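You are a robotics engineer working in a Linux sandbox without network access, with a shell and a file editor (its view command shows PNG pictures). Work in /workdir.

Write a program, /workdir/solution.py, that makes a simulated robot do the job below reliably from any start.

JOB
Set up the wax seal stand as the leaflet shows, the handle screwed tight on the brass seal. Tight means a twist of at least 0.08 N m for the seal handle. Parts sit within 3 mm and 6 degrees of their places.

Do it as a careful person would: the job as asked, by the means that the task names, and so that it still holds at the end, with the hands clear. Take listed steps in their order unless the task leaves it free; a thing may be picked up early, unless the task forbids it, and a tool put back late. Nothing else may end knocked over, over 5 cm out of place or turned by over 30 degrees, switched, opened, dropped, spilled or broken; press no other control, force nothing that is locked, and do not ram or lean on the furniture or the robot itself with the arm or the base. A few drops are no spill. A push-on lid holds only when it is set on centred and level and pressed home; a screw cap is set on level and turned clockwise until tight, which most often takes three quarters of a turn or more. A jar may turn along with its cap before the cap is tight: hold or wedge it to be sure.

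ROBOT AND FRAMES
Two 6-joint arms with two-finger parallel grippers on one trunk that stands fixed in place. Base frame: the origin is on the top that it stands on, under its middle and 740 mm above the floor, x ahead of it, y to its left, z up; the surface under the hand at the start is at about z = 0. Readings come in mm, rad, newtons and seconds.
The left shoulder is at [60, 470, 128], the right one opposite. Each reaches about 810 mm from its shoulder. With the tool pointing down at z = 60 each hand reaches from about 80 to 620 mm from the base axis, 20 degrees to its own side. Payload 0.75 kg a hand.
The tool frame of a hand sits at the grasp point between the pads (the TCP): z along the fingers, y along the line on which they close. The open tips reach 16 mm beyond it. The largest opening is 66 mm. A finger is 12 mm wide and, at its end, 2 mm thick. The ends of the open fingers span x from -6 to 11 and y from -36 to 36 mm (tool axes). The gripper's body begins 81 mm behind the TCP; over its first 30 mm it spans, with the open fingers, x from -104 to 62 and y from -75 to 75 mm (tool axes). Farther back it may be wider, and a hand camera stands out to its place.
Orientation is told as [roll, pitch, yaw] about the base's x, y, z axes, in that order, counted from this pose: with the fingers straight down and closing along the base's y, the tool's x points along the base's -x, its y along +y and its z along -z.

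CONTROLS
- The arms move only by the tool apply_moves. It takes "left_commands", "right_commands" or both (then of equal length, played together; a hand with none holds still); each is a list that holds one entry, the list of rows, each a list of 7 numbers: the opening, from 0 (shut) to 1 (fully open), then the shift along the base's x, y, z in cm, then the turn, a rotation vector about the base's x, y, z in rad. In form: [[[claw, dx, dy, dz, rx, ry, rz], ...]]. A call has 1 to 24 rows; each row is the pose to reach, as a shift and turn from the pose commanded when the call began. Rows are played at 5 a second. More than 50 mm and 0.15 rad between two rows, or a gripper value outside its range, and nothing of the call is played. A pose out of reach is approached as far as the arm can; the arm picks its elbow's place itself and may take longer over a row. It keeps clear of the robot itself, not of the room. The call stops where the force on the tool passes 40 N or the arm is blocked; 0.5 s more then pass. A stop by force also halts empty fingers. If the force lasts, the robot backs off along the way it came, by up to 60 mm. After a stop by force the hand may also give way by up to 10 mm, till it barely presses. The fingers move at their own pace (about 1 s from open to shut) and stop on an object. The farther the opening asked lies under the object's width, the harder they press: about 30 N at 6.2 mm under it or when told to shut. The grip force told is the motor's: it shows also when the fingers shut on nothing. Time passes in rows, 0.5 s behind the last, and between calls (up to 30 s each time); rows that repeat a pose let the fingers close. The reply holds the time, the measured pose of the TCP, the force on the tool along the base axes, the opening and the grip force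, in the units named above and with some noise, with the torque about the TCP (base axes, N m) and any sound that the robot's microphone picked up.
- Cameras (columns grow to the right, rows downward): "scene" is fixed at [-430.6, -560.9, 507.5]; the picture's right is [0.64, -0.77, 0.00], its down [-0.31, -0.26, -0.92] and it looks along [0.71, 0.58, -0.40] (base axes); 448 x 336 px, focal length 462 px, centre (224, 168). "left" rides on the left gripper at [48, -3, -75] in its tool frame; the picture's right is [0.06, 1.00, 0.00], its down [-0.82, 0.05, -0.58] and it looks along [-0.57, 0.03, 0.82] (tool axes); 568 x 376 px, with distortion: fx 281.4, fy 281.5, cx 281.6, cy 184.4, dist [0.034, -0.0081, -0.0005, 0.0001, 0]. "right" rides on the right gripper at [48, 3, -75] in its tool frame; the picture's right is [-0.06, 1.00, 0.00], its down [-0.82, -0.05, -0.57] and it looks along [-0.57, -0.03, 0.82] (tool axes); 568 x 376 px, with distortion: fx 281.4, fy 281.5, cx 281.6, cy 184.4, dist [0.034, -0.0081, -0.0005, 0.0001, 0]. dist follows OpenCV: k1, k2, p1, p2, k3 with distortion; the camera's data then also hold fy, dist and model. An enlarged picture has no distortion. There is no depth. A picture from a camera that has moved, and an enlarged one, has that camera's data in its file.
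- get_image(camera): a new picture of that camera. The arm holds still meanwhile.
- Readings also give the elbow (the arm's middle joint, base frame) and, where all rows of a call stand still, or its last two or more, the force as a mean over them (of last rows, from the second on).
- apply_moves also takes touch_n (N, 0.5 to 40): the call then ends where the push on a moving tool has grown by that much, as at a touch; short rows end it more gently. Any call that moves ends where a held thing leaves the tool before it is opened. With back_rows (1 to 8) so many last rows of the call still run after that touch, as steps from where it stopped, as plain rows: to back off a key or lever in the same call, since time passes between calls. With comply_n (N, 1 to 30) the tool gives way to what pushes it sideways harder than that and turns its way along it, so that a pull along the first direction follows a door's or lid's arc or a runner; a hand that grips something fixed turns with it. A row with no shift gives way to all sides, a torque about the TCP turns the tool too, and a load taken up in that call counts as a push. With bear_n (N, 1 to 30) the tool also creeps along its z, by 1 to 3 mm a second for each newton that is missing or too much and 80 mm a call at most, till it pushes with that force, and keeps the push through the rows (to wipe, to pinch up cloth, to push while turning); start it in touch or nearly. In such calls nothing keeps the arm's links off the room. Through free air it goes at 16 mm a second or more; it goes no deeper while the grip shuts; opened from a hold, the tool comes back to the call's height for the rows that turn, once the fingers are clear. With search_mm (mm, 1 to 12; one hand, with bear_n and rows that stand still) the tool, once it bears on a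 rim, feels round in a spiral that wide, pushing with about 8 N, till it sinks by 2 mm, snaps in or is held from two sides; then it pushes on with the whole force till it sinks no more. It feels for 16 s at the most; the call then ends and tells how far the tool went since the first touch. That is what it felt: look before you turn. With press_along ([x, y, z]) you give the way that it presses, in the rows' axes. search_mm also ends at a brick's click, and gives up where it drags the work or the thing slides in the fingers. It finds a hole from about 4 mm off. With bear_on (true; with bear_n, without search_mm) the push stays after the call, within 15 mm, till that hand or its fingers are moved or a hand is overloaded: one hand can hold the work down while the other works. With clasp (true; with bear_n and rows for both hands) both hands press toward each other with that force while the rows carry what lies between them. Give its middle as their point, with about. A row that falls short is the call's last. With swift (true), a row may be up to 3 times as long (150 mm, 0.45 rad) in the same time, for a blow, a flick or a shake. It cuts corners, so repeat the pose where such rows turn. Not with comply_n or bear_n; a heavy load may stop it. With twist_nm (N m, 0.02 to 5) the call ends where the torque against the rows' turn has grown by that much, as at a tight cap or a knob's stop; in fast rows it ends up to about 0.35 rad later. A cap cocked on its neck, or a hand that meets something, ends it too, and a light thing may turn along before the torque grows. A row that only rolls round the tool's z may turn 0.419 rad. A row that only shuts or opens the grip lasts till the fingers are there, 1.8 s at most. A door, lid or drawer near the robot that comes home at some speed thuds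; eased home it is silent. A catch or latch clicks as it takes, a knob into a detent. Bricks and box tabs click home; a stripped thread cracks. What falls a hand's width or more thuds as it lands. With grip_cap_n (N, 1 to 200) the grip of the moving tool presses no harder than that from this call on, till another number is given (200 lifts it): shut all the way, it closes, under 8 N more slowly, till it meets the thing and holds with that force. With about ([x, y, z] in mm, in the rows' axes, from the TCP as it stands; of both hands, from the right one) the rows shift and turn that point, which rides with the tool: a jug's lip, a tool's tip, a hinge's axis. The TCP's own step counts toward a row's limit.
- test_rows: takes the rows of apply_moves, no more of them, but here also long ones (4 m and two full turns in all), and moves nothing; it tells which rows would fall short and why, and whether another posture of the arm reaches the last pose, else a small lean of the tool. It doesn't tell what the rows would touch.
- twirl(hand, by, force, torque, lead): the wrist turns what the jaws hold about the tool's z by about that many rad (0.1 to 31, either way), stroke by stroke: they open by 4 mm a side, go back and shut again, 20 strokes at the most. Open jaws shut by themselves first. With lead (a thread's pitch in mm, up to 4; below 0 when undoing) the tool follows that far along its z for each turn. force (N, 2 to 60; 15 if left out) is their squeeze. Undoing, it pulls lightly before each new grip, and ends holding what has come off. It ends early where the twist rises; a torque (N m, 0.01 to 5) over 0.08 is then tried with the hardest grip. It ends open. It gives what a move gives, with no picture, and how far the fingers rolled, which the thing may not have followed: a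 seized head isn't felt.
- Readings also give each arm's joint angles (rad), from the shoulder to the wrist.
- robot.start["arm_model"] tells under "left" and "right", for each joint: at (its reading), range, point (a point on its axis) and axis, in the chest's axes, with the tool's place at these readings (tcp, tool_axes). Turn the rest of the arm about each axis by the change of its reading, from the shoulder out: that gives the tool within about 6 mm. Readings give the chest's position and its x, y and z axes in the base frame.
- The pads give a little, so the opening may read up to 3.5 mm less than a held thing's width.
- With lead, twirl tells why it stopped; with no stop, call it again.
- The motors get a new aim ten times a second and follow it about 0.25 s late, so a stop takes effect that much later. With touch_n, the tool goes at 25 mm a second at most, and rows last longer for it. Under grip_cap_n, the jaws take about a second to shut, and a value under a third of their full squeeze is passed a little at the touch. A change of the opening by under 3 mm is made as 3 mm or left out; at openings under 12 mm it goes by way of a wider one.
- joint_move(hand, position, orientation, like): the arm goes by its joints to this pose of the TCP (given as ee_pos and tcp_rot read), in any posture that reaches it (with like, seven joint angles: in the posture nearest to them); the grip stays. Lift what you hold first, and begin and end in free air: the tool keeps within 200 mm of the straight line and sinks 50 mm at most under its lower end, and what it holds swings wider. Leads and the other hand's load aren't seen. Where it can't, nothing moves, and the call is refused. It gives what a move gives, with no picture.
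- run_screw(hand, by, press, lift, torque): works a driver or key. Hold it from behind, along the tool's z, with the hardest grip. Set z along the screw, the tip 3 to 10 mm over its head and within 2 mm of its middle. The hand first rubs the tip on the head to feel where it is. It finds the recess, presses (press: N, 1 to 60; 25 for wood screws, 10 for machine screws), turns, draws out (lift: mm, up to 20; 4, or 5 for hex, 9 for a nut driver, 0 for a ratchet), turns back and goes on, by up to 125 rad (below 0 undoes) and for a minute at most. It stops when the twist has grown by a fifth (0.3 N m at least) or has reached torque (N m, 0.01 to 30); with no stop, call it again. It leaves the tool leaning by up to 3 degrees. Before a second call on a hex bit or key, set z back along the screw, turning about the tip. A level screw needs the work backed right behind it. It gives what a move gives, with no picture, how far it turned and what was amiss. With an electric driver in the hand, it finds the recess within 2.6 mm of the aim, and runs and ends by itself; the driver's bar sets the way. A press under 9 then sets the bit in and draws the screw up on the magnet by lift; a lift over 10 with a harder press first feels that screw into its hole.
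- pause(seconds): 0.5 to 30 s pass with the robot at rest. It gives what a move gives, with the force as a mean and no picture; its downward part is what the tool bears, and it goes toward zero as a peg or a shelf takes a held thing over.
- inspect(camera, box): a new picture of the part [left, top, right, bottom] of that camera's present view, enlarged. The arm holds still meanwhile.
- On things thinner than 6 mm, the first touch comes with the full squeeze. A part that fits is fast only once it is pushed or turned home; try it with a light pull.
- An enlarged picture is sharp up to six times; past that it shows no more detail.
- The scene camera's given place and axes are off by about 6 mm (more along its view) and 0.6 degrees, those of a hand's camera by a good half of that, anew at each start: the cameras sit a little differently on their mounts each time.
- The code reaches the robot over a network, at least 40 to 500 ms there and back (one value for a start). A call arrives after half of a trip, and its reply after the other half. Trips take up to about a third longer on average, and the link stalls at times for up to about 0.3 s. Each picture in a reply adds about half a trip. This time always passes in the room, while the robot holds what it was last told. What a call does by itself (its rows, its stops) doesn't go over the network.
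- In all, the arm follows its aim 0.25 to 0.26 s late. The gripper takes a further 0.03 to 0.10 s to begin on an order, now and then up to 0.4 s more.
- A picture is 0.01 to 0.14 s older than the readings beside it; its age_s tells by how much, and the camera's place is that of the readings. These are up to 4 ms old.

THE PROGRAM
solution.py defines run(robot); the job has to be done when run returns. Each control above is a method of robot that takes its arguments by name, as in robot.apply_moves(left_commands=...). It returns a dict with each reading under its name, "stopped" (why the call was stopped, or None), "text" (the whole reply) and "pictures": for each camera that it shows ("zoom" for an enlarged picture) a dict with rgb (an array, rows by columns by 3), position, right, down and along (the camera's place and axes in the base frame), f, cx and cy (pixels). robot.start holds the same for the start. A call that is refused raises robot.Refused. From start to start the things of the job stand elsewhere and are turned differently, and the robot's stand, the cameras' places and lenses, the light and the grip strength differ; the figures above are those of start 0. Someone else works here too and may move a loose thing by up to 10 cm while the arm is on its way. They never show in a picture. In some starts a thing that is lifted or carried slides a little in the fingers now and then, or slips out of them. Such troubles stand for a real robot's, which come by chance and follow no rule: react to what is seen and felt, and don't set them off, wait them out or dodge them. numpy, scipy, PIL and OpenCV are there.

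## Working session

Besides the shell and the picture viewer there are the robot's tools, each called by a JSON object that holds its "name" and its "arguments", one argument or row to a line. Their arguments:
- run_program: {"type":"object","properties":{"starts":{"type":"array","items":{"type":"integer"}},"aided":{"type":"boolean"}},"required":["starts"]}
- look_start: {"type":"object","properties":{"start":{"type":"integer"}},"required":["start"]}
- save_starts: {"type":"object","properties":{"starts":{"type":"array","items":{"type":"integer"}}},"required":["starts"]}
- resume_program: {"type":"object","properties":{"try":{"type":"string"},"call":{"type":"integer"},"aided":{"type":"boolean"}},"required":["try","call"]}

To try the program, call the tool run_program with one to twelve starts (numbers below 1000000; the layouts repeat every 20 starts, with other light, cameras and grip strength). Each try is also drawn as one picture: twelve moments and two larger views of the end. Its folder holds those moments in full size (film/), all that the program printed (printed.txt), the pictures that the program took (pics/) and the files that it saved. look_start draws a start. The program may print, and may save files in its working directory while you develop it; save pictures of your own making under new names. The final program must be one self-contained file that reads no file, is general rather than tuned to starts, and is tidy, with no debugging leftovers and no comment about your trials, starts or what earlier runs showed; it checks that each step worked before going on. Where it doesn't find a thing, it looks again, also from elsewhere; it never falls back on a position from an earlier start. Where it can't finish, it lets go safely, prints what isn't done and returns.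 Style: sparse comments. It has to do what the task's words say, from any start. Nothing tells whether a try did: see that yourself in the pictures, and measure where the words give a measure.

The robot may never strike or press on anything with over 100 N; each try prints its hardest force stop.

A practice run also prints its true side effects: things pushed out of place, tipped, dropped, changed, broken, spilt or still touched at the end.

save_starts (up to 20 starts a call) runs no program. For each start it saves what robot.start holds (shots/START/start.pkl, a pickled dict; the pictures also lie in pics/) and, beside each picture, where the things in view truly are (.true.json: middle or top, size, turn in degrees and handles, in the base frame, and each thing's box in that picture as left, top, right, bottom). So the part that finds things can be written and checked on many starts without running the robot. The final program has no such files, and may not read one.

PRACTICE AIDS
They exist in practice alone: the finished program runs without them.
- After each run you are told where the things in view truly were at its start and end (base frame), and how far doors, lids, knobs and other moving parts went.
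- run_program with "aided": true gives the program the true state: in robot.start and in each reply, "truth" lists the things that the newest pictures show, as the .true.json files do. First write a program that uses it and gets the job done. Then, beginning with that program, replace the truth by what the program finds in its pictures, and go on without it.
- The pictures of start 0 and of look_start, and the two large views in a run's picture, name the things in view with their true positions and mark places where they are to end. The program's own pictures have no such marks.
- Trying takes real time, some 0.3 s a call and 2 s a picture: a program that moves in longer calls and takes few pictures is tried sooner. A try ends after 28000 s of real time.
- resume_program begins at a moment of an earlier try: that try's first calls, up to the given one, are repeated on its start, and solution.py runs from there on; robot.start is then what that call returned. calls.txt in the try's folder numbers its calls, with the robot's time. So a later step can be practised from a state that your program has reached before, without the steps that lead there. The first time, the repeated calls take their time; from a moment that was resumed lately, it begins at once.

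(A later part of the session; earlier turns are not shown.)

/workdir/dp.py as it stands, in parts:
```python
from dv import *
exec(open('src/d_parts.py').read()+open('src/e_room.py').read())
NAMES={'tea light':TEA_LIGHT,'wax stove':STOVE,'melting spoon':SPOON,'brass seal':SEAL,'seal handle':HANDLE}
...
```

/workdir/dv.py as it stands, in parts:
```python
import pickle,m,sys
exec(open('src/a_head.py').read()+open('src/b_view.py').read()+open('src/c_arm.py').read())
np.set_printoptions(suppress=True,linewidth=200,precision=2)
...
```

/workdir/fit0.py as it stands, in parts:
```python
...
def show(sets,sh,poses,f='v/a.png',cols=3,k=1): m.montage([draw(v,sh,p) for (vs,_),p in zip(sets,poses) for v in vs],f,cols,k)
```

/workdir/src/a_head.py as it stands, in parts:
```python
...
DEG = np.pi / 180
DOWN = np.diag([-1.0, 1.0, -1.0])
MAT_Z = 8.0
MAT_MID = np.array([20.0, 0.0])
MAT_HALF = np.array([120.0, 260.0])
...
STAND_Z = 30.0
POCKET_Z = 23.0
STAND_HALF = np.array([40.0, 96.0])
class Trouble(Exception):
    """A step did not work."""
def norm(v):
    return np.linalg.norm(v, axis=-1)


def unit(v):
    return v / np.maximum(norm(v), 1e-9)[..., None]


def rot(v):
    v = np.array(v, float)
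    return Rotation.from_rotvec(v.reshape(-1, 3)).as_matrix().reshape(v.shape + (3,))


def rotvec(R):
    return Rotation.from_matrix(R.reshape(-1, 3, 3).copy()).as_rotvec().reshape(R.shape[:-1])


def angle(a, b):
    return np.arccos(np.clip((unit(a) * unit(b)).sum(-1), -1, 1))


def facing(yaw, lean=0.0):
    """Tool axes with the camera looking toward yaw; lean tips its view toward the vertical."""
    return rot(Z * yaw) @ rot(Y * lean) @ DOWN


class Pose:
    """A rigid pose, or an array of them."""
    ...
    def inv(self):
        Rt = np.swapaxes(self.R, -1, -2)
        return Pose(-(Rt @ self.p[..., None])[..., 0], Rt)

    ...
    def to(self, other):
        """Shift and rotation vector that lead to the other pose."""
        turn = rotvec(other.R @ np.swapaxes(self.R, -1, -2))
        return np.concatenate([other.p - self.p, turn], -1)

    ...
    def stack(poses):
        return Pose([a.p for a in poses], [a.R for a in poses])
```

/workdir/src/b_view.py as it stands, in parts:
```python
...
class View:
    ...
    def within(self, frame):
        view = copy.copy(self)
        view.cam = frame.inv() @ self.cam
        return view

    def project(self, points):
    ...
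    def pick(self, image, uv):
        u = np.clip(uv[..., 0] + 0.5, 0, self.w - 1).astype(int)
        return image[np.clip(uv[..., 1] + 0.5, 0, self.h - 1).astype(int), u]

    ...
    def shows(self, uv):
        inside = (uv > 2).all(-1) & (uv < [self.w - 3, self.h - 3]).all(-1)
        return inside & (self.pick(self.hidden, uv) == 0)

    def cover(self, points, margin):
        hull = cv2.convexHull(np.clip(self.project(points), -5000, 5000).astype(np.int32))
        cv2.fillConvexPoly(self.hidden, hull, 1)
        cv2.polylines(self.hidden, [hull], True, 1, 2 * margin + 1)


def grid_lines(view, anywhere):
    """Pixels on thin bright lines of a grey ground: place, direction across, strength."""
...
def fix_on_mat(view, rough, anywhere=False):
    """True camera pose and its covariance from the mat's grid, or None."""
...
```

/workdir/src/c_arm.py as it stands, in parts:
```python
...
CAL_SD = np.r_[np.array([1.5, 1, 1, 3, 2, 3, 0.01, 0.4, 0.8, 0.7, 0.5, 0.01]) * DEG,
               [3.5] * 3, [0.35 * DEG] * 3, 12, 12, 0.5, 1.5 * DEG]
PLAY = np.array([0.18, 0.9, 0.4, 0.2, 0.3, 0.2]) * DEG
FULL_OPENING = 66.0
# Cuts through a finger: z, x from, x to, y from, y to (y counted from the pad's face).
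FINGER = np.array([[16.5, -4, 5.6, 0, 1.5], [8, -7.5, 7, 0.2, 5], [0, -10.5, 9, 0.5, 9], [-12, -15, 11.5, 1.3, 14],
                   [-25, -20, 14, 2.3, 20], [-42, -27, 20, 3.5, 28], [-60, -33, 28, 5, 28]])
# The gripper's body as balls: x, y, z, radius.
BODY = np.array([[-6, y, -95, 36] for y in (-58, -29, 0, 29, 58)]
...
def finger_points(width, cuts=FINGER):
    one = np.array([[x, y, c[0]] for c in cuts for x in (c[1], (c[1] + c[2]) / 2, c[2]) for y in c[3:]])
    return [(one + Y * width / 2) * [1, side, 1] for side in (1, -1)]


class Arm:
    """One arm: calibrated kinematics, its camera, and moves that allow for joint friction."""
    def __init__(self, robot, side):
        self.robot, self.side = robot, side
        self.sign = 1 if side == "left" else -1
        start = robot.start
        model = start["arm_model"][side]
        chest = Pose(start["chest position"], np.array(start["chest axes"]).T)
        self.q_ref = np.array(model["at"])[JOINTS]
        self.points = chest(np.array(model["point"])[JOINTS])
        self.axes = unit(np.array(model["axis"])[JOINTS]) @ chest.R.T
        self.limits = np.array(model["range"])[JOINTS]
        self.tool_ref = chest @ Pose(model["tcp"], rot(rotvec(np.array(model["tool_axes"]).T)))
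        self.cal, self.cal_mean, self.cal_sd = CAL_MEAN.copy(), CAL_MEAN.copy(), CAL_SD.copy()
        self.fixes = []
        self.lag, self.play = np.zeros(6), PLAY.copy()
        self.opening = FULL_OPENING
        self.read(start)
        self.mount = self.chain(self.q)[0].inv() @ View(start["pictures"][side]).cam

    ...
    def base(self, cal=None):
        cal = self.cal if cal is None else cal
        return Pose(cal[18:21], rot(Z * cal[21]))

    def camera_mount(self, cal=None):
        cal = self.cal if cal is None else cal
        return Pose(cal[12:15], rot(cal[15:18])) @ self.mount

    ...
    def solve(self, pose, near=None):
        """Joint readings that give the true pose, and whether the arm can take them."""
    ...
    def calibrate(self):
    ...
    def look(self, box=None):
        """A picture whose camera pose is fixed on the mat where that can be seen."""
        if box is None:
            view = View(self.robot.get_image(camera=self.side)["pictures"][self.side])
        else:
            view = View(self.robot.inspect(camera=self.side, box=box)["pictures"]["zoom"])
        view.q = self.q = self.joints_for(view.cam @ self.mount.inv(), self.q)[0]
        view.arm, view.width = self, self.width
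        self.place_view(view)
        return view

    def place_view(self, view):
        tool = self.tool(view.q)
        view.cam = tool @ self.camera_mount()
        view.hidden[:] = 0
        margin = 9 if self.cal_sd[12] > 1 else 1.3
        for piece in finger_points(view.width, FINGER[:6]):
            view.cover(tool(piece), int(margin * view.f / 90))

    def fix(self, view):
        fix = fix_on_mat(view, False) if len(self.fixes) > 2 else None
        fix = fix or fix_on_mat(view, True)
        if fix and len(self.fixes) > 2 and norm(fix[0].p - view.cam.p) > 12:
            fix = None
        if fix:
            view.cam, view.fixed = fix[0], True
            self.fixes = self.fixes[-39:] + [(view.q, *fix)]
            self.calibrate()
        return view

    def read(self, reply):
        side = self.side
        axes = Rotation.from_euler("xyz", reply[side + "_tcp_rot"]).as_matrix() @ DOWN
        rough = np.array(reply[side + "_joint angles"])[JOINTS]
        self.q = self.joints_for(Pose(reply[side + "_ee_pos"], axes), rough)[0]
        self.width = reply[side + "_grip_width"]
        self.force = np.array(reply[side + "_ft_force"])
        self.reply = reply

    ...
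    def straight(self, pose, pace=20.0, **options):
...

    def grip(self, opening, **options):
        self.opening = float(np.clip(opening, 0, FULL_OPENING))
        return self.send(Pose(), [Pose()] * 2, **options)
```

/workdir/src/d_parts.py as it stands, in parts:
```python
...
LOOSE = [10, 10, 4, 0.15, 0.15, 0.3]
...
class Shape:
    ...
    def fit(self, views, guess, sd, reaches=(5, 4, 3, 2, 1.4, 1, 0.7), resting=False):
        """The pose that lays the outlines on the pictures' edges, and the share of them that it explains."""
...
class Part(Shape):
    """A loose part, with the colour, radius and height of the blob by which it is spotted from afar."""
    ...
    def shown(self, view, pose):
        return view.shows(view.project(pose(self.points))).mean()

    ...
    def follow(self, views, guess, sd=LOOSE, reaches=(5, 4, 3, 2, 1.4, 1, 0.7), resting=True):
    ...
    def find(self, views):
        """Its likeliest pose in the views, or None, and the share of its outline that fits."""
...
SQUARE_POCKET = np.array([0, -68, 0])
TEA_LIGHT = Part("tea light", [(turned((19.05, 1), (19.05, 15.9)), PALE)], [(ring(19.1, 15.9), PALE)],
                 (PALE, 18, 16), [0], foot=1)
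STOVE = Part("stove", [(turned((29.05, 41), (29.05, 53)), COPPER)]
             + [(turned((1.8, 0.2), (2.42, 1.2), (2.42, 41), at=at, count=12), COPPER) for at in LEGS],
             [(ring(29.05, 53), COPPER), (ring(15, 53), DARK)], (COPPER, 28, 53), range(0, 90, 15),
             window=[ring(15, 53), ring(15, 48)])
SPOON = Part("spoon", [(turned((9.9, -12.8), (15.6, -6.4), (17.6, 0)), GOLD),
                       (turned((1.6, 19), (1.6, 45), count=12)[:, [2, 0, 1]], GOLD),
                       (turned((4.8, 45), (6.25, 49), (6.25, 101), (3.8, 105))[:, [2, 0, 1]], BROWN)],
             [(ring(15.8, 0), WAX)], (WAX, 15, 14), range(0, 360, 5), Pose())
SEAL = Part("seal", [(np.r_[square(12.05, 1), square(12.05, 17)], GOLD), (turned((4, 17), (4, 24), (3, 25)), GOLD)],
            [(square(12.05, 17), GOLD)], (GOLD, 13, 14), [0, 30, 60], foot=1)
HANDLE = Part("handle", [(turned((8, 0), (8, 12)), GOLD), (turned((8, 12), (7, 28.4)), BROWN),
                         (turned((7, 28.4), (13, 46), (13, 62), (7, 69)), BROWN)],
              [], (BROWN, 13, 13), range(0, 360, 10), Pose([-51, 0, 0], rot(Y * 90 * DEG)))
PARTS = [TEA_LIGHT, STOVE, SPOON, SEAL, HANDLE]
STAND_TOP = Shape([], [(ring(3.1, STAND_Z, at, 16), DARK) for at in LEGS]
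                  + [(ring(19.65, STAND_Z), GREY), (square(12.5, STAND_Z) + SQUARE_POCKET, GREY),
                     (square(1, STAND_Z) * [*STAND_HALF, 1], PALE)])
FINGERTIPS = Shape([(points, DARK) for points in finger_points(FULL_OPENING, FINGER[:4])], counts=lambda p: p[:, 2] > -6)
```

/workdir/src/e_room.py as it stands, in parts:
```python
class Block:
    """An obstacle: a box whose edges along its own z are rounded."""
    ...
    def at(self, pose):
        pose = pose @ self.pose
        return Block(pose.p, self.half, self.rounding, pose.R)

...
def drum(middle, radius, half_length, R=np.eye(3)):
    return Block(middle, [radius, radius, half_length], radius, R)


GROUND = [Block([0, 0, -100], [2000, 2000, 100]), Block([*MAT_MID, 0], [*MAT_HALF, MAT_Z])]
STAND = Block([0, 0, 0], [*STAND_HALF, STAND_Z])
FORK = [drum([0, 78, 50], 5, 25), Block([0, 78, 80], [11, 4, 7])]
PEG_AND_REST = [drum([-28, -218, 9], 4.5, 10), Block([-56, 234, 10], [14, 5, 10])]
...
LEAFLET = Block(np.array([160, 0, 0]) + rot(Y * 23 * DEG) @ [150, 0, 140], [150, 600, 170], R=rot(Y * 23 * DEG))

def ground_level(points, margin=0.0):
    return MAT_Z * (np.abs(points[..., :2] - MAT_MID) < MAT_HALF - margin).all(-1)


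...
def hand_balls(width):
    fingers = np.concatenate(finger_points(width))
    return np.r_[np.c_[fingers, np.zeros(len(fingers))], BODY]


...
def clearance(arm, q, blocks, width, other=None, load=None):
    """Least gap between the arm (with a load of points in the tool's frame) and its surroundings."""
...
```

View /workdir/v/a.png

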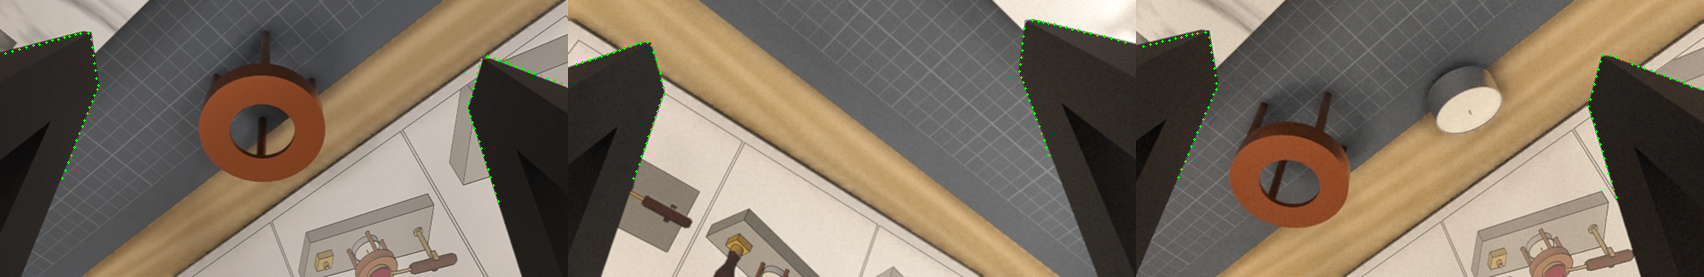

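```bash
cd /workdir && python3 - <<'E'
s=open('src/c_arm.py').read()
a=s.index('FINGER = '); b=s.index("# The gripper's body")
s=s[:a]+'''FINGER = np.array([[16, -1.6, 8.4, 0, 1.5], [8, -2.9, 10, 0, 5], [0, -4.3, 11.6, 0, 8.6], [-12, -6.3, 13.9, 0, 14],
                   [-25, -9, 17, 0, 20], [-42, -13, 21, 0, 28], [-60, -18, 28, 0, 28]])
'''+s[b:]
s=s.replace("[3.5] * 3, [0.35 * DEG] * 3, 12, 12, 0.5, 1.5 * DEG]","[3.5] * 3, [0.35 * DEG] * 3, 15, 15, 0.5, 1.5 * DEG]")
s=s.replace("        self.fixes = []\n","        self.fixes, self.grey = [], np.ones(3)\n")
s=s.replace("        view.arm, view.width = self, self.width\n","        view.width, view.grey = self.width, self.grey\n")
s=s.replace('''        tool = self.tool(view.q)
        view.cam = tool @ self.camera_mount()
''','''        view.tool = self.tool(view.q)
        view.cam = view.tool @ self.camera_mount()
''').replace("view.cover(tool(piece), int(margin * view.f / 90))","view.cover(view.tool(piece), int(margin * view.f / 90))").replace("margin = 9 if self.cal_sd[12] > 1 else 1.3","margin = 9 if self.cal_sd[12] > 1 else 1")
s=s.replace('''            view.cam, view.fixed = fix[0], True
            self.fixes = self.fixes[-39:] + [(view.q, *fix)]
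            self.calibrate()
        return view
''','''            self.fixes = self.fixes[-39:] + [(view.q, *fix)]
            self.calibrate()
            self.place_view(view)
            view.fixed = True
            view.grey = self.grey = 0.6 * self.grey + 0.4 * mat_colour(view, self.grey)
        return view
''')
s=s.replace('''        """A picture whose camera pose is fixed on the mat where that can be seen."""
''','')
s=s.replace('''    def fix(self, view):
''','''    def fix(self, view):
        """Calibrates the arm with the view, if that shows enough of the mat."""
''')
s=s.replace('''    def read(self, reply):''','''    def find_fingers(self, views):
        """Corrects the camera's place on the hand by where the open fingertips show."""
        views = [view.within(view.tool) for view in views]
        for view in views:
            view.cam, view.hidden = self.camera_mount(), np.zeros_like(view.hidden)
        tips, share = FINGERTIPS.fit(views, Pose(), [3, 3, 3, 0.001, 0.001, 0.001], (5, 4, 3, 2, 1.4, 1, 0.7, 0.5))
        if share > 0.4:
            self.cal[12:15] = self.cal_mean[12:15] = self.cal[12:15] - tips.p
            self.cal_sd[12:15] = 0.15
            self.calibrate()
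        return share > 0.4

    def zoom(self, view, points):
        """An enlarged picture of these points, from where the view was taken."""
        uv, size = view.project(points), np.array([view.w, view.h])
        half = size * np.clip((np.ptp(uv, axis=0) / size).max() / 2 + 0.04, 0.09, 0.5)
        middle = np.clip((uv.min(0) + uv.max(0)) / 2, half, size - half)
        return self.look([int(edge) for edge in np.r_[middle - half, middle + half]])

    def read(self, reply):''')
s=s.replace('''    def grip(self''','''    def settle(self, pose, tolerance, tries=4):
        """Corrects the tool's place until it lies within the tolerances along x, y and z."""
        for _ in range(tries):
            if (np.abs(self.tool().to(pose)[:3]) < tolerance).all():
                break
            self.straight(pose)

    def grip(self''')
open('src/c_arm.py','w').write(s)
s=open('src/d_parts.py').read()
s=s.replace("finger_points(FULL_OPENING, FINGER[:4])]","finger_points(FULL_OPENING, FINGER[[0, 3]])]").replace(", counts=lambda p: p[:, 2] > -6)",",\n                   counts=lambda points: points[:, 2] > -6)")
open('src/d_parts.py','w').write(s)
s=open('src/b_view.py').read()
s+='''

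def mat_colour(view, otherwise):
    """The colour cast of the picture, from the grey of the mat."""
    cells = np.mgrid[-90:131:8, -250:251:8].reshape(2, -1).T
    cells = cells[(np.abs(cells) > STAND_HALF + 20).any(1)]
    uv = view.project(np.c_[cells, np.full(len(cells), MAT_Z)])
    rgb = view.pick(view.rgb, uv[view.shows(uv)]) + 4
    rgb = rgb[np.ptp(rgb, axis=1) < 0.3 * rgb.max(1)]
    return np.median(rgb / rgb.mean(1, keepdims=True), 0) * [1.015, 1, 0.985] if len(rgb) > 40 else otherwise


def stand_offset(view):
    """Where the stand's origin lies, in whole 50 mm squares, in a view that is fixed on the grid only."""
    cells = np.mgrid[-125:170:10, -295:300:10].reshape(2, -1).T
    kind = (np.abs(cells - MAT_MID) < MAT_HALF).all(1) * 1 + (np.abs(cells) < STAND_HALF).all(1)
    offsets = np.mgrid[0:551:50, -350:351:50, 0:1].reshape(3, -1).T
    uv = view.project(np.c_[cells, np.array([0, MAT_Z, STAND_Z])[kind]] + offsets[:, None])
    soft = cv2.GaussianBlur(view.rgb, (0, 0), 2)
    log = np.log(soft / np.median(view.pick(soft, grid_lines(view, True)[0]), 0) + 0.02)
    seen = np.where(log[..., 0] - log[..., 2] > 0.28, 0, np.where(log.mean(2) > 0.35, 2, 1))
    score = (np.where(view.pick(seen, uv) == kind, 1, -1) * view.shows(uv) * np.where(kind == 2, 3, 1)).sum(1)
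    second, best = np.argsort(score)[-2:]
    return offsets[best] if score[best] > max(score[second] + 40, 250) else None
'''
open('src/b_view.py','w').write(s)
s=open('src/e_room.py').read()
s=s.replace('''

def ground_level''','''# The trunk, the shoulders and the room beyond them, in the base frame.
ROBOT = [drum([0, 0, 0], 55, 110), drum([-15, 0, 0], 35, 500), drum([60, 470, 0], 100, 150), drum([60, -470, 0], 100, 150),
         Block([0, -700, 0], [900, 160, 900]), Block([0, 700, 0], [900, 160, 900])]
LOW_PARTS = Block([0, 0, 0], [600, 600, 36])
BULK = {TEA_LIGHT: [drum([0, 0, 8], 19, 8)],
        STOVE: [drum([0, 0, 26.5], 29, 26.5)],
        SPOON: [drum([0, 0, -6], 17.6, 6.5), Block([30, 0, 0], [16, 2, 2]), drum([75, 0, 0], 6.3, 30, rot(Y * 90 * DEG))],
        SEAL: [Block([0, 0, 8.5], [12, 12, 8.5]), drum([0, 0, 21], 4, 4)],
        HANDLE: [drum([0, 0, 18], 8, 18), drum([0, 0, 52], 13, 17)]}


def ground_level''')
open('src/e_room.py','w').write(s)
E
cat > src/f_job.py <<'E'


class Fitting:
    """How a part is held and where it goes.

    It is gripped at `spot`, `width` wide, with the fingertips `depth` beyond that spot. It meets
    its seat `entry` above its goal, and any of the `turns` about the vertical will do there.
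    """

    def __init__(self, spot, width, depth, grips, goal, entry, turns):
        self.spot, self.width, self.goal, self.entry = np.array(spot, float), width, goal, entry
        self.axes = np.array([axes for axes, _ in grips])
        self.costs = np.array([cost for _, cost in grips])
        self.grasps = Pose(self.spot - self.axes @ [PAD_X, 0, FINGER[0, 0] - depth], self.axes)
        self.goals = Pose.stack([goal.moved(turn=Z * turn * DEG) for turn in turns])


def from_above(yaws, leans, cost=lambda yaw: 0):
    return [(facing(yaw * DEG, lean * DEG), (lean / 12) ** 2 + cost(yaw)) for yaw in yaws for lean in leans]


PAD_X = 3.0
SEAL_HOME = SQUARE_POCKET + Z * POCKET_Z
FITTINGS = {
    TEA_LIGHT: Fitting([0, 0, 11.5], 38, 4.5, from_above(range(0, 360, 20), (-24, -12, 0, 12, 24)),
                       Pose(Z * POCKET_Z), 7, range(0, 360, 40)),
    STOVE: Fitting([0, 0, 47], 58, 9, from_above(range(0, 360, 15), (-24, -12, 0, 12, 24), lambda yaw: yaw % 90 > 0),
                   Pose(Z * POCKET_Z), 7, range(0, 360, 90)),
    SPOON: Fitting([58, 0, 0], 12.5, 5, from_above([180], range(-30, 31, 6)),
                   Pose([0, 0, 82.3], rot(Z * 90 * DEG)), 11, [0]),
    SEAL: Fitting([0, 0, 12], 24, 4.5, from_above(range(0, 360, 90), range(-24, 25, 8)),
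                  Pose(SEAL_HOME), 7, range(0, 360, 90)),
    HANDLE: Fitting([0, 0, 54], 26, 8, [(rot(Z * roll * DEG) @ facing(0, -lean * DEG), ((lean - 50) / 8) ** 2)
                                        for roll in range(0, 360, 5) for lean in (50, 55, 60, 66)],
                    Pose(SEAL_HOME + Z * 17), 8, range(0, 360, 15)),
}
SURVEY = [(80, 220, 20), (-100, 230, 170), (-80, 70, 120), (90, 50, 40)]
FARTHER = [(-170, 170, 150), (-20, 330, 90), (120, 330, 20), (-150, 340, 200), (0, 150, 90), (130, 130, 60)]


def backed(pose, distance):
    """The pose drawn back along its own z."""
    return pose @ Pose(-Z * distance)


class Job:
    def __init__(self, robot):
        self.robot = robot
        self.arms = [Arm(robot, "left"), Arm(robot, "right")]
        self.places, self.seated = {}, []
        self.stand = Pose()
        self.held = self.hold = None

    # Moving about

    def other(self, arm):
        return self.arms[arm is self.arms[0]]

    def room(self, arm, without=None):
        blocks = GROUND + [STAND, LEAFLET] + FORK + PEG_AND_REST + [block.at(arm.base()) for block in ROBOT]
        return blocks + [block.at(pose) for part, pose in self.places.items() if part is not without for block in BULK[part]]

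    def airspace(self, arm):
        """What to pass over, wherever the loose parts may have been put meanwhile."""
        blocks = self.room(arm, self.held) + [LOW_PARTS]
        if STOVE not in self.seated and self.held is not STOVE:
            middle = self.places[STOVE].p * [1, 1, 0] if STOVE in self.places else np.zeros(3)
            blocks.append(drum(middle, 130 if STOVE in self.places else 600, 62))
        return blocks

    def way_out(self, arm, q, level, pull, load):
        """Joint waypoints that lift the hand's lowest point to the level, then pull it toward free air."""
        tool, balls = arm.tool(q), hand_balls(arm.width)
        lowest = min((tool(balls[:, :3])[:, 2] - balls[:, 3]).min(), np.inf if load is None else tool(load)[:, 2].min())
        lift = Z * max(level - lowest, 0)
        aside = pull * (np.array([-10, arm.sign * 130, 0]) - tool.p) * [1, 1, 0]
        shifts = np.r_[np.outer([0.25, 0.5, 0.75, 1], lift), lift + np.outer([0.25, 0.5, 0.75, 1], aside)]
        qs, ok = arm.solve(Pose(tool.p + shifts, np.broadcast_to(tool.R, (8, 3, 3))), q)
        return qs if ok.all() else None

    def travel(self, arm, goal):
        """Lifts the hand, swings it over and lowers it to the goal's joint angles."""
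        load = self.held and self.hold(self.held.points[::3])
        blocks, best = self.airspace(arm), (-np.inf, None, None)
        for level, pull in ((0, 0), (47, 0), (60, 0), (74, 0), (100, 0), (74, 0.4), (130, 0), (105, 0.4), (105, 0.9), (150, 0.6)):
            out, back = (self.way_out(arm, q, level, pull, load) for q in (arm.q, goal))
            if out is None or back is None:
                continue
            qs = np.r_[out[3:], np.linspace(out[-1], back[-1], 30), back[:2:-1]]
            least = clearance(arm, qs, blocks, arm.width, self.other(arm), load).min()
            if least > best[0] + 2:
                best = least, out, back
            if least > 9:
                break
        least, out, back = best
        if least < 1:
            raise Trouble("there is no free way for the %s arm" % arm.side)
        for leg in (out, back[-1:], np.r_[back[::-1], [goal]]):
            if np.abs(leg[-1] - arm.q).max() > 0.02 or leg[-1] is goal:
                steps = [q for q, before in zip(leg, np.r_[[arm.q], leg]) if np.abs(q - before).max() > 1e-3]
                self.check(arm.follow(steps, 20 if self.held else 30))

    def check(self, stopped):
        if stopped:
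            raise Trouble("a move was stopped: %s" % stopped)

    def park(self, arm):
        q = arm.solve(arm.base() @ Pose([300, arm.sign * 430, 220], facing(-0.3 * arm.sign)))[0]
        if np.abs(q - arm.q).max() > 0.1:
            self.travel(arm, q)

    def aim(self, arm, point, distance, yaw, slant):
        """Points the hand's camera at the point, as nearly from the given side and slant as it can."""
        self.park(self.other(arm))
        options = np.array([(a, lean, far) for a in range(0, 360, 15) for lean in range(-30, 31, 15) for far in (1, 1.25)])
        axes = rot(Z * options[:, :1] * DEG) @ rot(Y * options[:, 1:2] * DEG) @ DOWN
        cams = Pose(0 * options, axes) @ arm.camera_mount()
        sight = cams.R @ unit(np.array([0, -0.28, 1]))
        q, ok = arm.solve(Pose(point - sight * distance * options[:, 2:] - cams.p, axes))
        ok &= clearance(arm, q, self.airspace(arm), FULL_OPENING, self.other(arm)) > 14
        cost = np.abs(angle(sight, -Z) / DEG - slant) / 10 + np.abs((options[:, 0] - yaw + 180) % 360 - 180) / 40
        best = np.argmin(cost + 3 * options[:, 2] + 99 * ~ok)
        if not ok[best]:
            return None
        self.travel(arm, q[best])
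        return arm.fix(arm.look())

    # Finding things

    def find_mat(self, arm):
        for x, y, z, yaw, lean in ((250, 170, 210, 60, 20), (230, 190, 170, 75, 25), (280, 200, 240, 90, 25),
                                   (220, 170, 190, 30, 25), (260, 170, 150, 90, 5)):
            pose = arm.base() @ Pose([x, arm.sign * y, z], facing(-arm.sign * yaw * DEG, lean * DEG))
            self.check(arm.follow([arm.solve(pose)[0]]))
            view = arm.look()
            read, fix = view.cam, fix_on_mat(view, True, True)
            view.cam = fix[0] if fix else read
            offset = stand_offset(view) if fix else None
            if offset is not None:
                arm.cal[18:20] = arm.cal_mean[18:20] = (view.cam.p - offset - read.p)[:2]
                arm.fixes.append((view.q, view.cam.moved(-offset), fix[1]))
                arm.calibrate()
                return view
        raise Trouble("the mat was not found")

    def survey(self):
        first = [self.find_mat(arm) for arm in self.arms]
        views = []
        for arm, view in zip(self.arms, first):
            own = [view] + [self.aim(arm, [x, arm.sign * y, 10], 290, -arm.sign * yaw, 15) for x, y, yaw in SURVEY]
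            own = [view for view in own if view]
            if not arm.find_fingers(own):
                raise Trouble("the fingertips were not found in the %s camera" % arm.side)
            for view in own:
                arm.place_view(view)
            views += own
        for part in PARTS:
            pose, share = part.find(views)
            if share > 0.45:
                self.places[part] = pose
        for part in PARTS:
            if part not in self.places:
                self.search(part)

    def search(self, part, near=None):
        """Looks all over the table for a part, beginning where it was last."""
        self.places.pop(part, None)
        spots = [(x, side * y, -side * yaw) for side in (1, -1) for x, y, yaw in FARTHER + SURVEY]
        if near is not None:
            spots = [(*near[:2], -np.sign(near[1]) * 90)] + sorted(spots, key=lambda spot: norm(spot[:2] - near[:2]))
        for x, y, yaw in spots:
            view = self.aim(self.arms[int(y < 0)], [x, y, 10], 270, yaw, 22)
            pose, share = part.find([view]) if view else (None, 0)
            if share > 0.5:
                self.places[part] = pose
                return
        raise Trouble("the %s was not found" % part.name)

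    def notice(self, view):
        """Takes note of loose parts that the view shows in new places. Returns those."""
        moved = []
        for part, pose in list(self.places.items()):
            if part in self.seated or part is self.held:
                continue
            if part.shown(view, pose) > 0.5:
                now, share = part.follow([view], pose)
                if share > 0.4 and norm(now.p - pose.p) < 4:
                    continue
            now, share = part.find([view])
            if share > 0.55 and part.shown(view, now) > 0.6 and norm(now.p - pose.p) > 4:
                self.places[part] = now
                moved.append(part)
        return moved

    # Taking parts

    def options(self, arm, part, grasps, put=None):
        """Joint angles, gaps to the surroundings and effort for grasps of the part in these poses."""
        fitting = FITTINGS[part]
        blocks = self.room(arm, part)
        width = min(fitting.width + 10, FULL_OPENING)
        q, ok = arm.solve(grasps)
        least = np.full(len(q), -1.0)
        for pose in (backed(grasps, 45), grasps.moved(Z * 35)):
            ok[ok] &= arm.solve(pose[ok], q[ok])[1] if ok.any() else False
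        if ok.any():
            low = [block for block in blocks if block not in GROUND + ([STAND] if put or part.name in () else [])]
            least[ok] = np.minimum(clearance(arm, q[ok], low, width), clearance(arm, q[ok], blocks, width) + 3)
        limit = np.minimum(q - arm.limits[:, 0], arm.limits[:, 1] - q).min(-1)
        effort = 0.15 / np.maximum(limit, 0.05) + 8 / np.maximum(least, 0.5) + 0.4 / np.maximum(q[:, 2] - 0.45, 0.05)
        return q, np.where(least > 1, effort + q[:, 3] ** 2, np.inf)

    def plan(self, part, arms, goals=None):
        """The easiest arm, grasp and goal for moving the part, or None."""
        fitting = FITTINGS[part]
        goals = self.stand @ fitting.goals if goals is None else goals
        best = (np.inf, None)
        for arm in arms:
            grasps = self.places[part] @ fitting.grasps
            q, cost = self.options(arm, part, grasps)
            cost = cost + fitting.costs + 150 * grasps.R[:, 2, 1] ** 2 * (part is HANDLE)
            for k in np.argsort(cost)[:14]:
                if cost[k] < best[0]:
                    q_put, more = self.options(arm, part, goals @ fitting.grasps[k], True)
                    total = cost[k] + more + 0.3 * np.abs(q_put - q[k]).sum(-1)
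                    if total.min() < best[0]:
                        best = total.min(), (arm, fitting.grasps[k], goals[total.argmin()])
        return best[1]

    def reach_for(self, part):
        """Brings a hand over the part, measuring it from two sides. Returns the plan for it."""
        for _ in range(5):
            plan = self.plan(part, self.arms)
            if plan is None:
                raise Trouble("no grasp was found for the %s" % part.name)
            arm, grasp, _ = plan
            self.check(arm.grip(FULL_OPENING) if arm.opening < FULL_OPENING else None)
            sight = (self.places[part] @ grasp).R @ -X
            middle = self.places[part](part.middle[None])[0]
            aside = self.aim(arm, middle, 190, np.arctan2(sight[1], sight[0]) / DEG + 70, 30)
            if aside and self.notice(aside):
                continue
            self.travel(arm, arm.solve(backed(self.places[part] @ grasp, 45))[0])
            near = arm.fix(arm.look())
            if self.notice(near):
                continue
            if part.follow([near], self.places[part])[1] < 0.35:
                self.search(part, self.places[part].p)
                continue
            views = [near, arm.zoom(near, self.places[part](part.points))] + [aside] * bool(aside)
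            self.places[part] = part.follow(views, self.places[part])[0]
            return plan
        raise Trouble("the %s could not be measured" % part.name)

    def take(self, arm, part, grasp):
        fitting = FITTINGS[part]
        pose = self.places[part] @ grasp
        self.check(arm.grip(fitting.width + 11))
        for distance in (22, 9, 3, 0):
            self.check(arm.straight(backed(pose, distance), 10))
        arm.settle(pose, [1.2, 1.2, 0.8])
        self.hold = arm.tool().inv() @ self.places[part]
        self.hold.p[1] -= self.hold(fitting.spot[None])[0, 1]
        arm.grip(0)
        if not -5 < arm.width - fitting.width < 2.5:
            raise Trouble("the %s was not gripped" % part.name)
        self.held = part
        self.check(arm.straight(arm.tool().moved(Z * 14), 6))
        self.check_hold(arm)

    def check_hold(self, arm):
        """Measures how the part lies in the fingers, and the stand if that is near."""
        part = self.held
        view = arm.fix(arm.look())
        views = [view, arm.zoom(view, (view.tool @ self.hold)(part.points))]
        inside = [v.within(v.tool) for v in views]
        fits = [part.follow(inside, self.hold, [1.5, 0.5, 1.5, 0.03, 0.1, 0.05], (3, 2, 1.4, 1, 0.7, 0.5), False)]
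        if fits[0][1] < 0.55:
            fits.append(part.follow(inside, self.hold, [8, 1, 8, 0.05, 0.3, 0.1], (9, 7, 5, 4, 3, 2, 1.4, 1, 0.7), False))
        hold, share = max(fits, key=lambda fit: fit[1])
        if share < 0.25:
            raise Trouble("the %s is not seen in the hand" % part.name)
        self.hold = hold
        if norm(view.tool.p - self.stand.p) < 160:
            for shape, pose in [(part, view.tool @ hold)] + [(seated, self.places[seated]) for seated in self.seated]:
                for points, _ in shape.pieces:
                    view.cover(pose(points), 3)
            stand, share = STAND_TOP.fit([view], self.stand, [1, 1, 0.2, 0.001, 0.001, 0.01], (2, 1.4, 1, 0.7))
            self.stand = stand if share > 0.3 else self.stand

    def let_go(self, arm):
        part = self.held
        self.places[part] = arm.tool() @ self.hold
        self.held = None
        arm.grip(FITTINGS[part].width + 11)
        for distance in (12, 30):
            self.check(arm.straight(backed(arm.tool(), distance), 8))

    # Seating parts

    def seat(self, arm, goal):
        part, goal = self.held, self.stand.inv() @ goal
        entry = FITTINGS[part].entry

        def over(height):
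            return self.stand @ goal.moved(Z * height) @ self.hold.inv()

        def height():
            return (arm.tool() @ self.hold).p[2] - goal.p[2]

        self.travel(arm, arm.solve(over(entry + 22))[0])
        self.check_hold(arm)
        for attempt in range(6):
            for above in (12, 6, 3) if attempt == 0 else (3,):
                self.check(arm.straight(over(entry + above), 8))
            self.check_hold(arm)
            arm.straight(over(entry + 1.5))
            arm.settle(over(entry + 1), [0.4, 0.4, 1])
            self.check(arm.straight(over(entry - 4), 2))
            self.check_hold(arm)
            if height() < entry - 2:
                break
            self.check(arm.straight(over(entry + 6), 8))
        else:
            raise Trouble("the %s did not go in" % part.name)
        self.check(arm.straight(over(-0.5), 2))
        self.let_go(arm)

    def run(self):
        self.survey()
        for part in PARTS:
            arm, grasp, goal = self.reach_for(part)
            self.take(arm, part, grasp)
            self.seat(arm, goal)
            self.seated.append(part)


def run(robot):
    Job(robot).run()
E
cat > src/z_log.py <<'E'


import pickle, traceback, time as _time
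_log = open('log.txt', 'w'); _views = []; _calls = [0]; _job = [None]; _depth = [0]
np.set_printoptions(suppress=True, linewidth=200, precision=2)
def L(*a):
    print('%4d' % _calls[0], ' ' * _depth[0], *a, file=_log, flush=True)
def P(p):
    return None if p is None else '%s %s' % (p.p.round(2), np.degrees(rotvec(p.R)).round(1))
def wrap(cls, name, before=None, after=None):
    f = getattr(cls, name)
    def g(*a, **k):
        if before: L(name, before(*a, **k))
        _depth[0] += 1
        try: r = f(*a, **k)
        except Trouble as e:
            L(name, 'TROUBLE', e); raise
        finally: _depth[0] -= 1
        if after:
            t = after(r, *a, **k)
            if t is not None: L(name, '->', t)
        return r
    setattr(cls, name, g)
def _keep(v, a, box=None):
    _views.append(v); v.side = a.side; v.call = _calls[0]; v.held = _job[0].held and _job[0].held.name; v.hold = _job[0].hold
wrap(Arm, 'look', None, _keep)
wrap(Arm, 'fix', None, lambda r, a, v: None if v.fixed else 'NOT FIXED')
wrap(Arm, 'straight', None, lambda r, a, pose, *x, **k: 'err %s F %s %s' % (pose.to(a.tool())[:3], a.force, r or ''))
wrap(Arm, 'grip', None, lambda r, a, o, **k: '%s %.1f' % (o, a.width))
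wrap(Arm, 'find_fingers', None, lambda r, a, v: '%s %s base %s grey %s' % (r, a.cal[12:15], a.cal[18:21], a.grey))
wrap(Part, 'find', None, lambda r, p, v: '%s %s %.2f' % (p.name, P(r[0]), r[1]) if r[1] > .3 else None)
_fit = Part.follow
def _follow(p, views, guess, sd=LOOSE, *a, **k):
    r = _fit(p, views, guess, sd, *a, **k)
    if sd is not LOOSE or (len(views) > 1 and not a): L('follow', p.name, len(views), P(r[0]), 'moved', guess.to(r[0]) * [1, 1, 1, 57, 57, 57], '%.2f' % r[1])
    return r
Part.follow = _follow
def _part(j, a):
    return '%s part %s stand %s' % (j.held.name, P(a.tool() @ j.hold), P(j.stand))
wrap(Job, 'check_hold', None, lambda r, j, a, *x, **k: _part(j, a))
wrap(Job, 'plan', None, lambda r, j, p, *a, **k: r and '%s %s grasp %s goal %s' % (p.name, r[0].side, P(j.places[p] @ r[1]), P(r[2])))
wrap(Job, 'notice', None, lambda r, j, v: [p.name for p in r] or None)
for _n in 'survey search reach_for take seat let_go screw relay recover verify set_down'.split():
    if hasattr(Job, _n): wrap(Job, _n, lambda j, *a, **k: ' '.join(getattr(x, 'name', getattr(x, 'side', '')) for x in a))
class _Spy:
    def __init__(s, r): s._r = r; s.start = r.start; s.Refused = r.Refused
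    def __getattr__(s, n):
        def f(**k):
            _calls[0] += 1
            r = getattr(s._r, n)(**k)
            extra = {a: b for a, b in k.items() if 'commands' not in a and a not in ('camera', 'box')}
            if r.get('stopped') or extra or 'ound' in r.get('text', ''): L('CALL', n, extra, r.get('stopped'), '|', ' '.join(l for l in r['text'].splitlines() if not l.startswith(('left_', 'right_', 'chest', 'time_s')))[:500])
            return r
        return f
def run(robot):
    job = _job[0] = Job(_Spy(robot)); t0 = _time.process_time()
    try: job.run()
    except Exception as e:
        traceback.print_exc(file=_log); print('EXC', repr(e))
    L('end cpu %.0f' % (_time.process_time() - t0), {p.name: P(q) for p, q in job.places.items()})
    pickle.dump([dict(new=True, rgb=v.rgb.astype('u1'), K=v.K, dist=v.dist, p=v.cam.p, R=v.cam.R, tool=(v.tool.p, v.tool.R), width=v.width, grey=v.grey, side=v.side, call=v.call, held=v.held, hold=v.hold and (v.hold.p, v.hold.R), fixed=v.fixed) for v in _views], open('views.pkl', 'wb'))
E
cat > mk.sh <<'E'
#!/bin/sh
cd /workdir; cat src/a_head.py src/b_view.py src/c_arm.py src/d_parts.py src/e_room.py src/f_job.py "$@" > solution.py; python3 -c "import solution" 
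E
chmod +x mk.sh; ./mk.sh src/z_log.py
```

```text
(no output)
```

{"name": "run_program", "arguments": {
  "starts": [0]
}}

```text
start 0: the program ran to its end; ended at 152 s after 84 calls; force stops 0; side effects: none; picture: runs/009_start0/film.png
truly, at the start (base frame, mm): tea light middle [281.0, -31.0, 15.0], turned 124.0 degrees; wax stove middle [317.0, -195.0, 35.0], turned -108.0 degrees; melting spoon middle [261.0, 190.0, 11.0], turned 158.0 degrees; brass seal middle [103.0, -192.0, 21.0], turned 160.0 degrees; seal handle middle [158.0, -219.0, 20.0], turned 135.0 degrees; wax seal stand leaflet middle [481.0, -130.0, 133.0], turned -92.0 degrees; marble stand middle [195.0, -75.0, 47.0], turned -90.0 degrees; wax seal board middle [215.0, -75.0, 10.0], turned -90.0 degrees; jute twine middle [530.0, -505.0, 37.0], turned 90.0 degrees
truly, at the end (base frame, mm): tea light middle [196.0, -75.0, 30.0], turned 125.0 degrees; wax stove middle [308.0, -195.0, 35.0], turned -102.0 degrees; melting spoon middle [261.0, 190.0, 11.0], turned 158.0 degrees; brass seal middle [103.0, -192.0, 21.0], turned 160.0 degrees; seal handle middle [157.0, -221.0, 20.0], turned -164.0 degrees; marble stand middle [195.0, -75.0, 47.0], turned -90.0 degrees; wax seal board middle [215.0, -75.0, 10.0], turned -90.0 degrees; wax seal stand leaflet middle [481.0, -130.0, 133.0], turned -92.0 degrees; envelope pack middle [520.0, 415.0, 10.0], turned -83.0 degrees
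EXC Trouble('a move was stopped: stopped in row 4 (right hand): the held thing left the tool; the commanded pose is now the measured one')
```

```bash
cd /workdir && cut -c1-260 runs/009_start0/log.txt
```

```text
   0  survey 
  15   find_fingers -> True [-2.82 -2.89  3.11] base [-196.54   71.23    0.07] grey [1.03 1.   0.97]
  25   find_fingers -> True [ 2.5  -2.11  1.08] base [-189.91   74.96    0.18] grey [1.07 1.   0.93]
  25   find -> tea light [86.32 43.97  8.03] [ 0.  -0.   2.2] 0.77
  25   find -> stove [ 121.78 -119.9     7.79] [  0.   -0.  -17.8] 0.63
  25   find -> spoon [ 24.87 282.51  13.16] [ -2.8  -0.2 -21.9] 0.77
  25   find -> seal [ -91.86 -116.93    8.09] [ -0.    0.  -19.2] 0.70
  25   find -> handle [ -61.16 -119.82   16.45] [ 33.8  79.1 -35.2] 0.66
  25  reach_for tea light
  25   plan -> tea light right grasp [83.32 43.85 31.03] [-180.    -3.4   -0. ] goal [ 0.  0. 23.] [0. 0. 0.]
  28    find -> handle [ -41.52 -122.87   21.64] [ 58.6  76.  -57.4] 0.32
  32    find -> seal [-103.36  101.32    6.29] [-11.8 -10.   72.3] 0.36
  33   follow tea light 3 [86.08 44.26  8.08] [-0.   0.1  1.5] moved [-0.24  0.29  0.05 -0.01  0.06 -0.72] 0.72
  33  take right tea light 
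  34   grip -> 49 49.0
  35   straight -> err [-1.85 -0.33  0.97] F [-2.9 -7.3  0.9] 
  36   straight -> err [-0.82  0.83  1.41] F [2.3 5.6 5. ] 
  37   straight -> err [ 1.01 -0.25  1.13] F [2.6 4.3 4.8] 
  38   straight -> err [-0.19 -0.61 -0.02] F [1.1 1.3 4.3] 
  39   grip -> 0 36.3
  40   straight -> err [-0.53 -1.44 -4.08] F [-0.9 -1.9 -7.9] 
  42    follow tea light 2 [ 3.23 -0.07 21.88] [-179.7    0.2    4.1] moved [-0.01 -0.05 -1.09  0.17  2.49 -0.02] 0.64
  42   check_hold -> tea light part [85.97 42.07 18.82] [-0.3 -2.   1.6] stand [ 0.51 -0.14  0.  ] [ 0.  0. -0.]
  42  seat right 
  46    follow tea light 2 [ 3.41 -0.1  21.73] [179.9   0.   -4.2] moved [ 0.18 -0.03 -0.15 -0.26  0.06  0.17] 0.63
  46   check_hold -> tea light part [ 0.72  0.91 57.34] [ 0.3 -0.4 -0.2] stand [0.22 0.23 0.06] [ 0.  0. -0.]
  47   straight -> err [-1.22 -0.25  1.09] F [0.4 4.1 5.9] 
  48   straight -> err [-0.31  0.08 -0.64] F [-0.6  2.7  5.4] 
  49   straight -> err [ 0.07 -0.49 -0.45] F [-0.2  1.2  4.4] 
  51    follow tea light 2 [ 3.54  0.09 21.85] [178.8   0.5  -4.9] moved [ 0.13  0.2   0.12 -1.08  0.49  0.33] 0.30
  51    follow tea light 2 [ 4.96 -0.34 15.05] [-179.5   -0.3   -1. ] moved [ 1.55 -0.24 -6.69  0.48 -3.29  0.17] 0.21
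  51   check_hold -> tea light part [ 0.91 -1.12 32.16] [-1.  -0.1 -0.3] stand [0.38 0.23 0.05] [ 0.  0. -0.]
  52   straight -> err [0.43 0.99 1.44] F [ 4.  13.1 -2.9] 
  53   straight -> err [-0.39  0.2   0.65] F [ 4.5 14.8 -0.4] 
  54   straight -> err [ 0.08 -0.57 -0.35] F [1.4 4.4 8.3] 
  56    follow tea light 2 [ 2.67  0.03 22.45] [178.7   1.3  -1.9] moved [-0.87 -0.07  0.6  -0.18 -1.92  0.52] 0.31
  56    follow tea light 2 [ 2.07  0.01 23.04] [178.6   3.4   0.7] moved [-1.47 -0.08  1.19 -0.24 -3.56  1.9 ] 0.33
  56   check_hold -> tea light part [-1.13 -0.29 24.34] [ 0.1  4.  -1.8] stand [ 0.25  0.27 -0.01] [ 0.  0. -0.]
  57   straight -> err [-0.49  0.5   1.89] F [ 4.3 14.6 -0.7] 
  57   let_go right
  58    grip -> 49 48.3
  59    straight -> err [ 0.02 -1.39 -1.98] F [-0.1 -1.3 -8.6] 
  60    straight -> err [ 0.64  1.38 -0.02] F [-0.2 -1.8 -8.8] 
  60  reach_for stove
  60   plan -> stove right grasp [ 118.92 -118.99   61.79] [-177.8   27.8   -0. ] goal [ 0.25  0.27 22.99] [ 0.  0. -0.]
  61   grip -> 66.0 65.9
  71   follow stove 3 [ 122.22 -119.73    7.94] [  0.    0.1 -18.1] moved [ 0.44  0.17  0.15  0.01  0.08 -0.26] 0.72
  71  take right stove 
  72   grip -> 69 65.9
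  73   straight -> err [ 0.52 -1.81  0.21] F [2.2 2.6 5. ] 
  74   straight -> err [-0.66  0.66  0.12] F [2.  1.7 6. ] 
  75   straight -> err [-0.69  0.13  0.03] F [0.6 2.8 6.2] 
  76   straight -> err [-0.35 -0.78 -1.01] F [-0.1 -2.7  3.3] 
  77   straight -> err [ 0.54  0.72 -0.86] F [ 8.2  8.9 -1. ] 
  78   straight -> err [-1.16 -0.98  0.58] F [-2.1 -2.4 -8.8] 
  79   grip -> 0 57.3
  80   straight -> err [-0.34 -0.13 -1.55] F [ -1.8   0.  -10.1] 
  82    follow stove 2 [ 2.92  0.   54.56] [180.   -0.5   0.5] moved [-1.01  0.2  -0.   -0.27 -0.44 -0.15] 0.69
  82   check_hold -> stove part [ 121.56 -120.39   21.27] [ -0.2   0.9 -17.9] stand [ 0.25  0.27 -0.01] [ 0.  0. -0.]
  82  seat right 
  84   CALL apply_moves {} stopped in row 4 (right hand): the held thing left the tool; the commanded pose is now the measured one | right joints allow a turn about the tool's z of: [4.887, -1.047] stopped in row 4 (right hand): the held thing left the tool; t
  84   seat TROUBLE a move was stopped: stopped in row 4 (right hand): the held thing left the tool; the commanded pose is now the measured one
Traceback (most recent call last):
  File "solution.py", line 1240, in run
    try: job.run()
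         ~~~~~~~^^
  File "solution.py", line 1178, in run
    self.seat(arm, goal)
    ~~~~~~~~~^^^^^^^^^^^
  File "solution.py", line 1198, in g
    try: r = f(*a, **k)
             ~^^^^^^^^^
  File "solution.py", line 1155, in seat
    self.travel(arm, arm.solve(over(entry + 22))[0])
    ~~~~~~~~~~~^^^^^^^^^^^^^^^^^^^^^^^^^^^^^^^^^^^^^
  File "solution.py", line 945, in travel
    self.check(arm.follow(steps, 20 if self.held else 30))
    ~~~~~~~~~~^^^^^^^^^^^^^^^^^^^^^^^^^^^^^^^^^^^^^^^^^^^^
  File "solution.py", line 949, in check
    raise Trouble("a move was stopped: %s" % stopped)
<run_path>.Trouble: a move was stopped: stopped in row 4 (right hand): the held thing left the tool; the commanded pose is now the measured one
  84  end cpu 12 {'tea light': '[-0.56  0.86 24.4 ] [-0.1 -0.5  0.1]', 'stove': '[ 122.22 -119.73    7.94] [  0.    0.1 -18.1]', 'spoon': '[ 24.87 282.51  13.16] [ -2.8  -0.2 -21.9]', 'seal': '[ -91.86 -116.93    8.09] [ -0.    0.  -19.2]', 'handle': '[ -61.16
```

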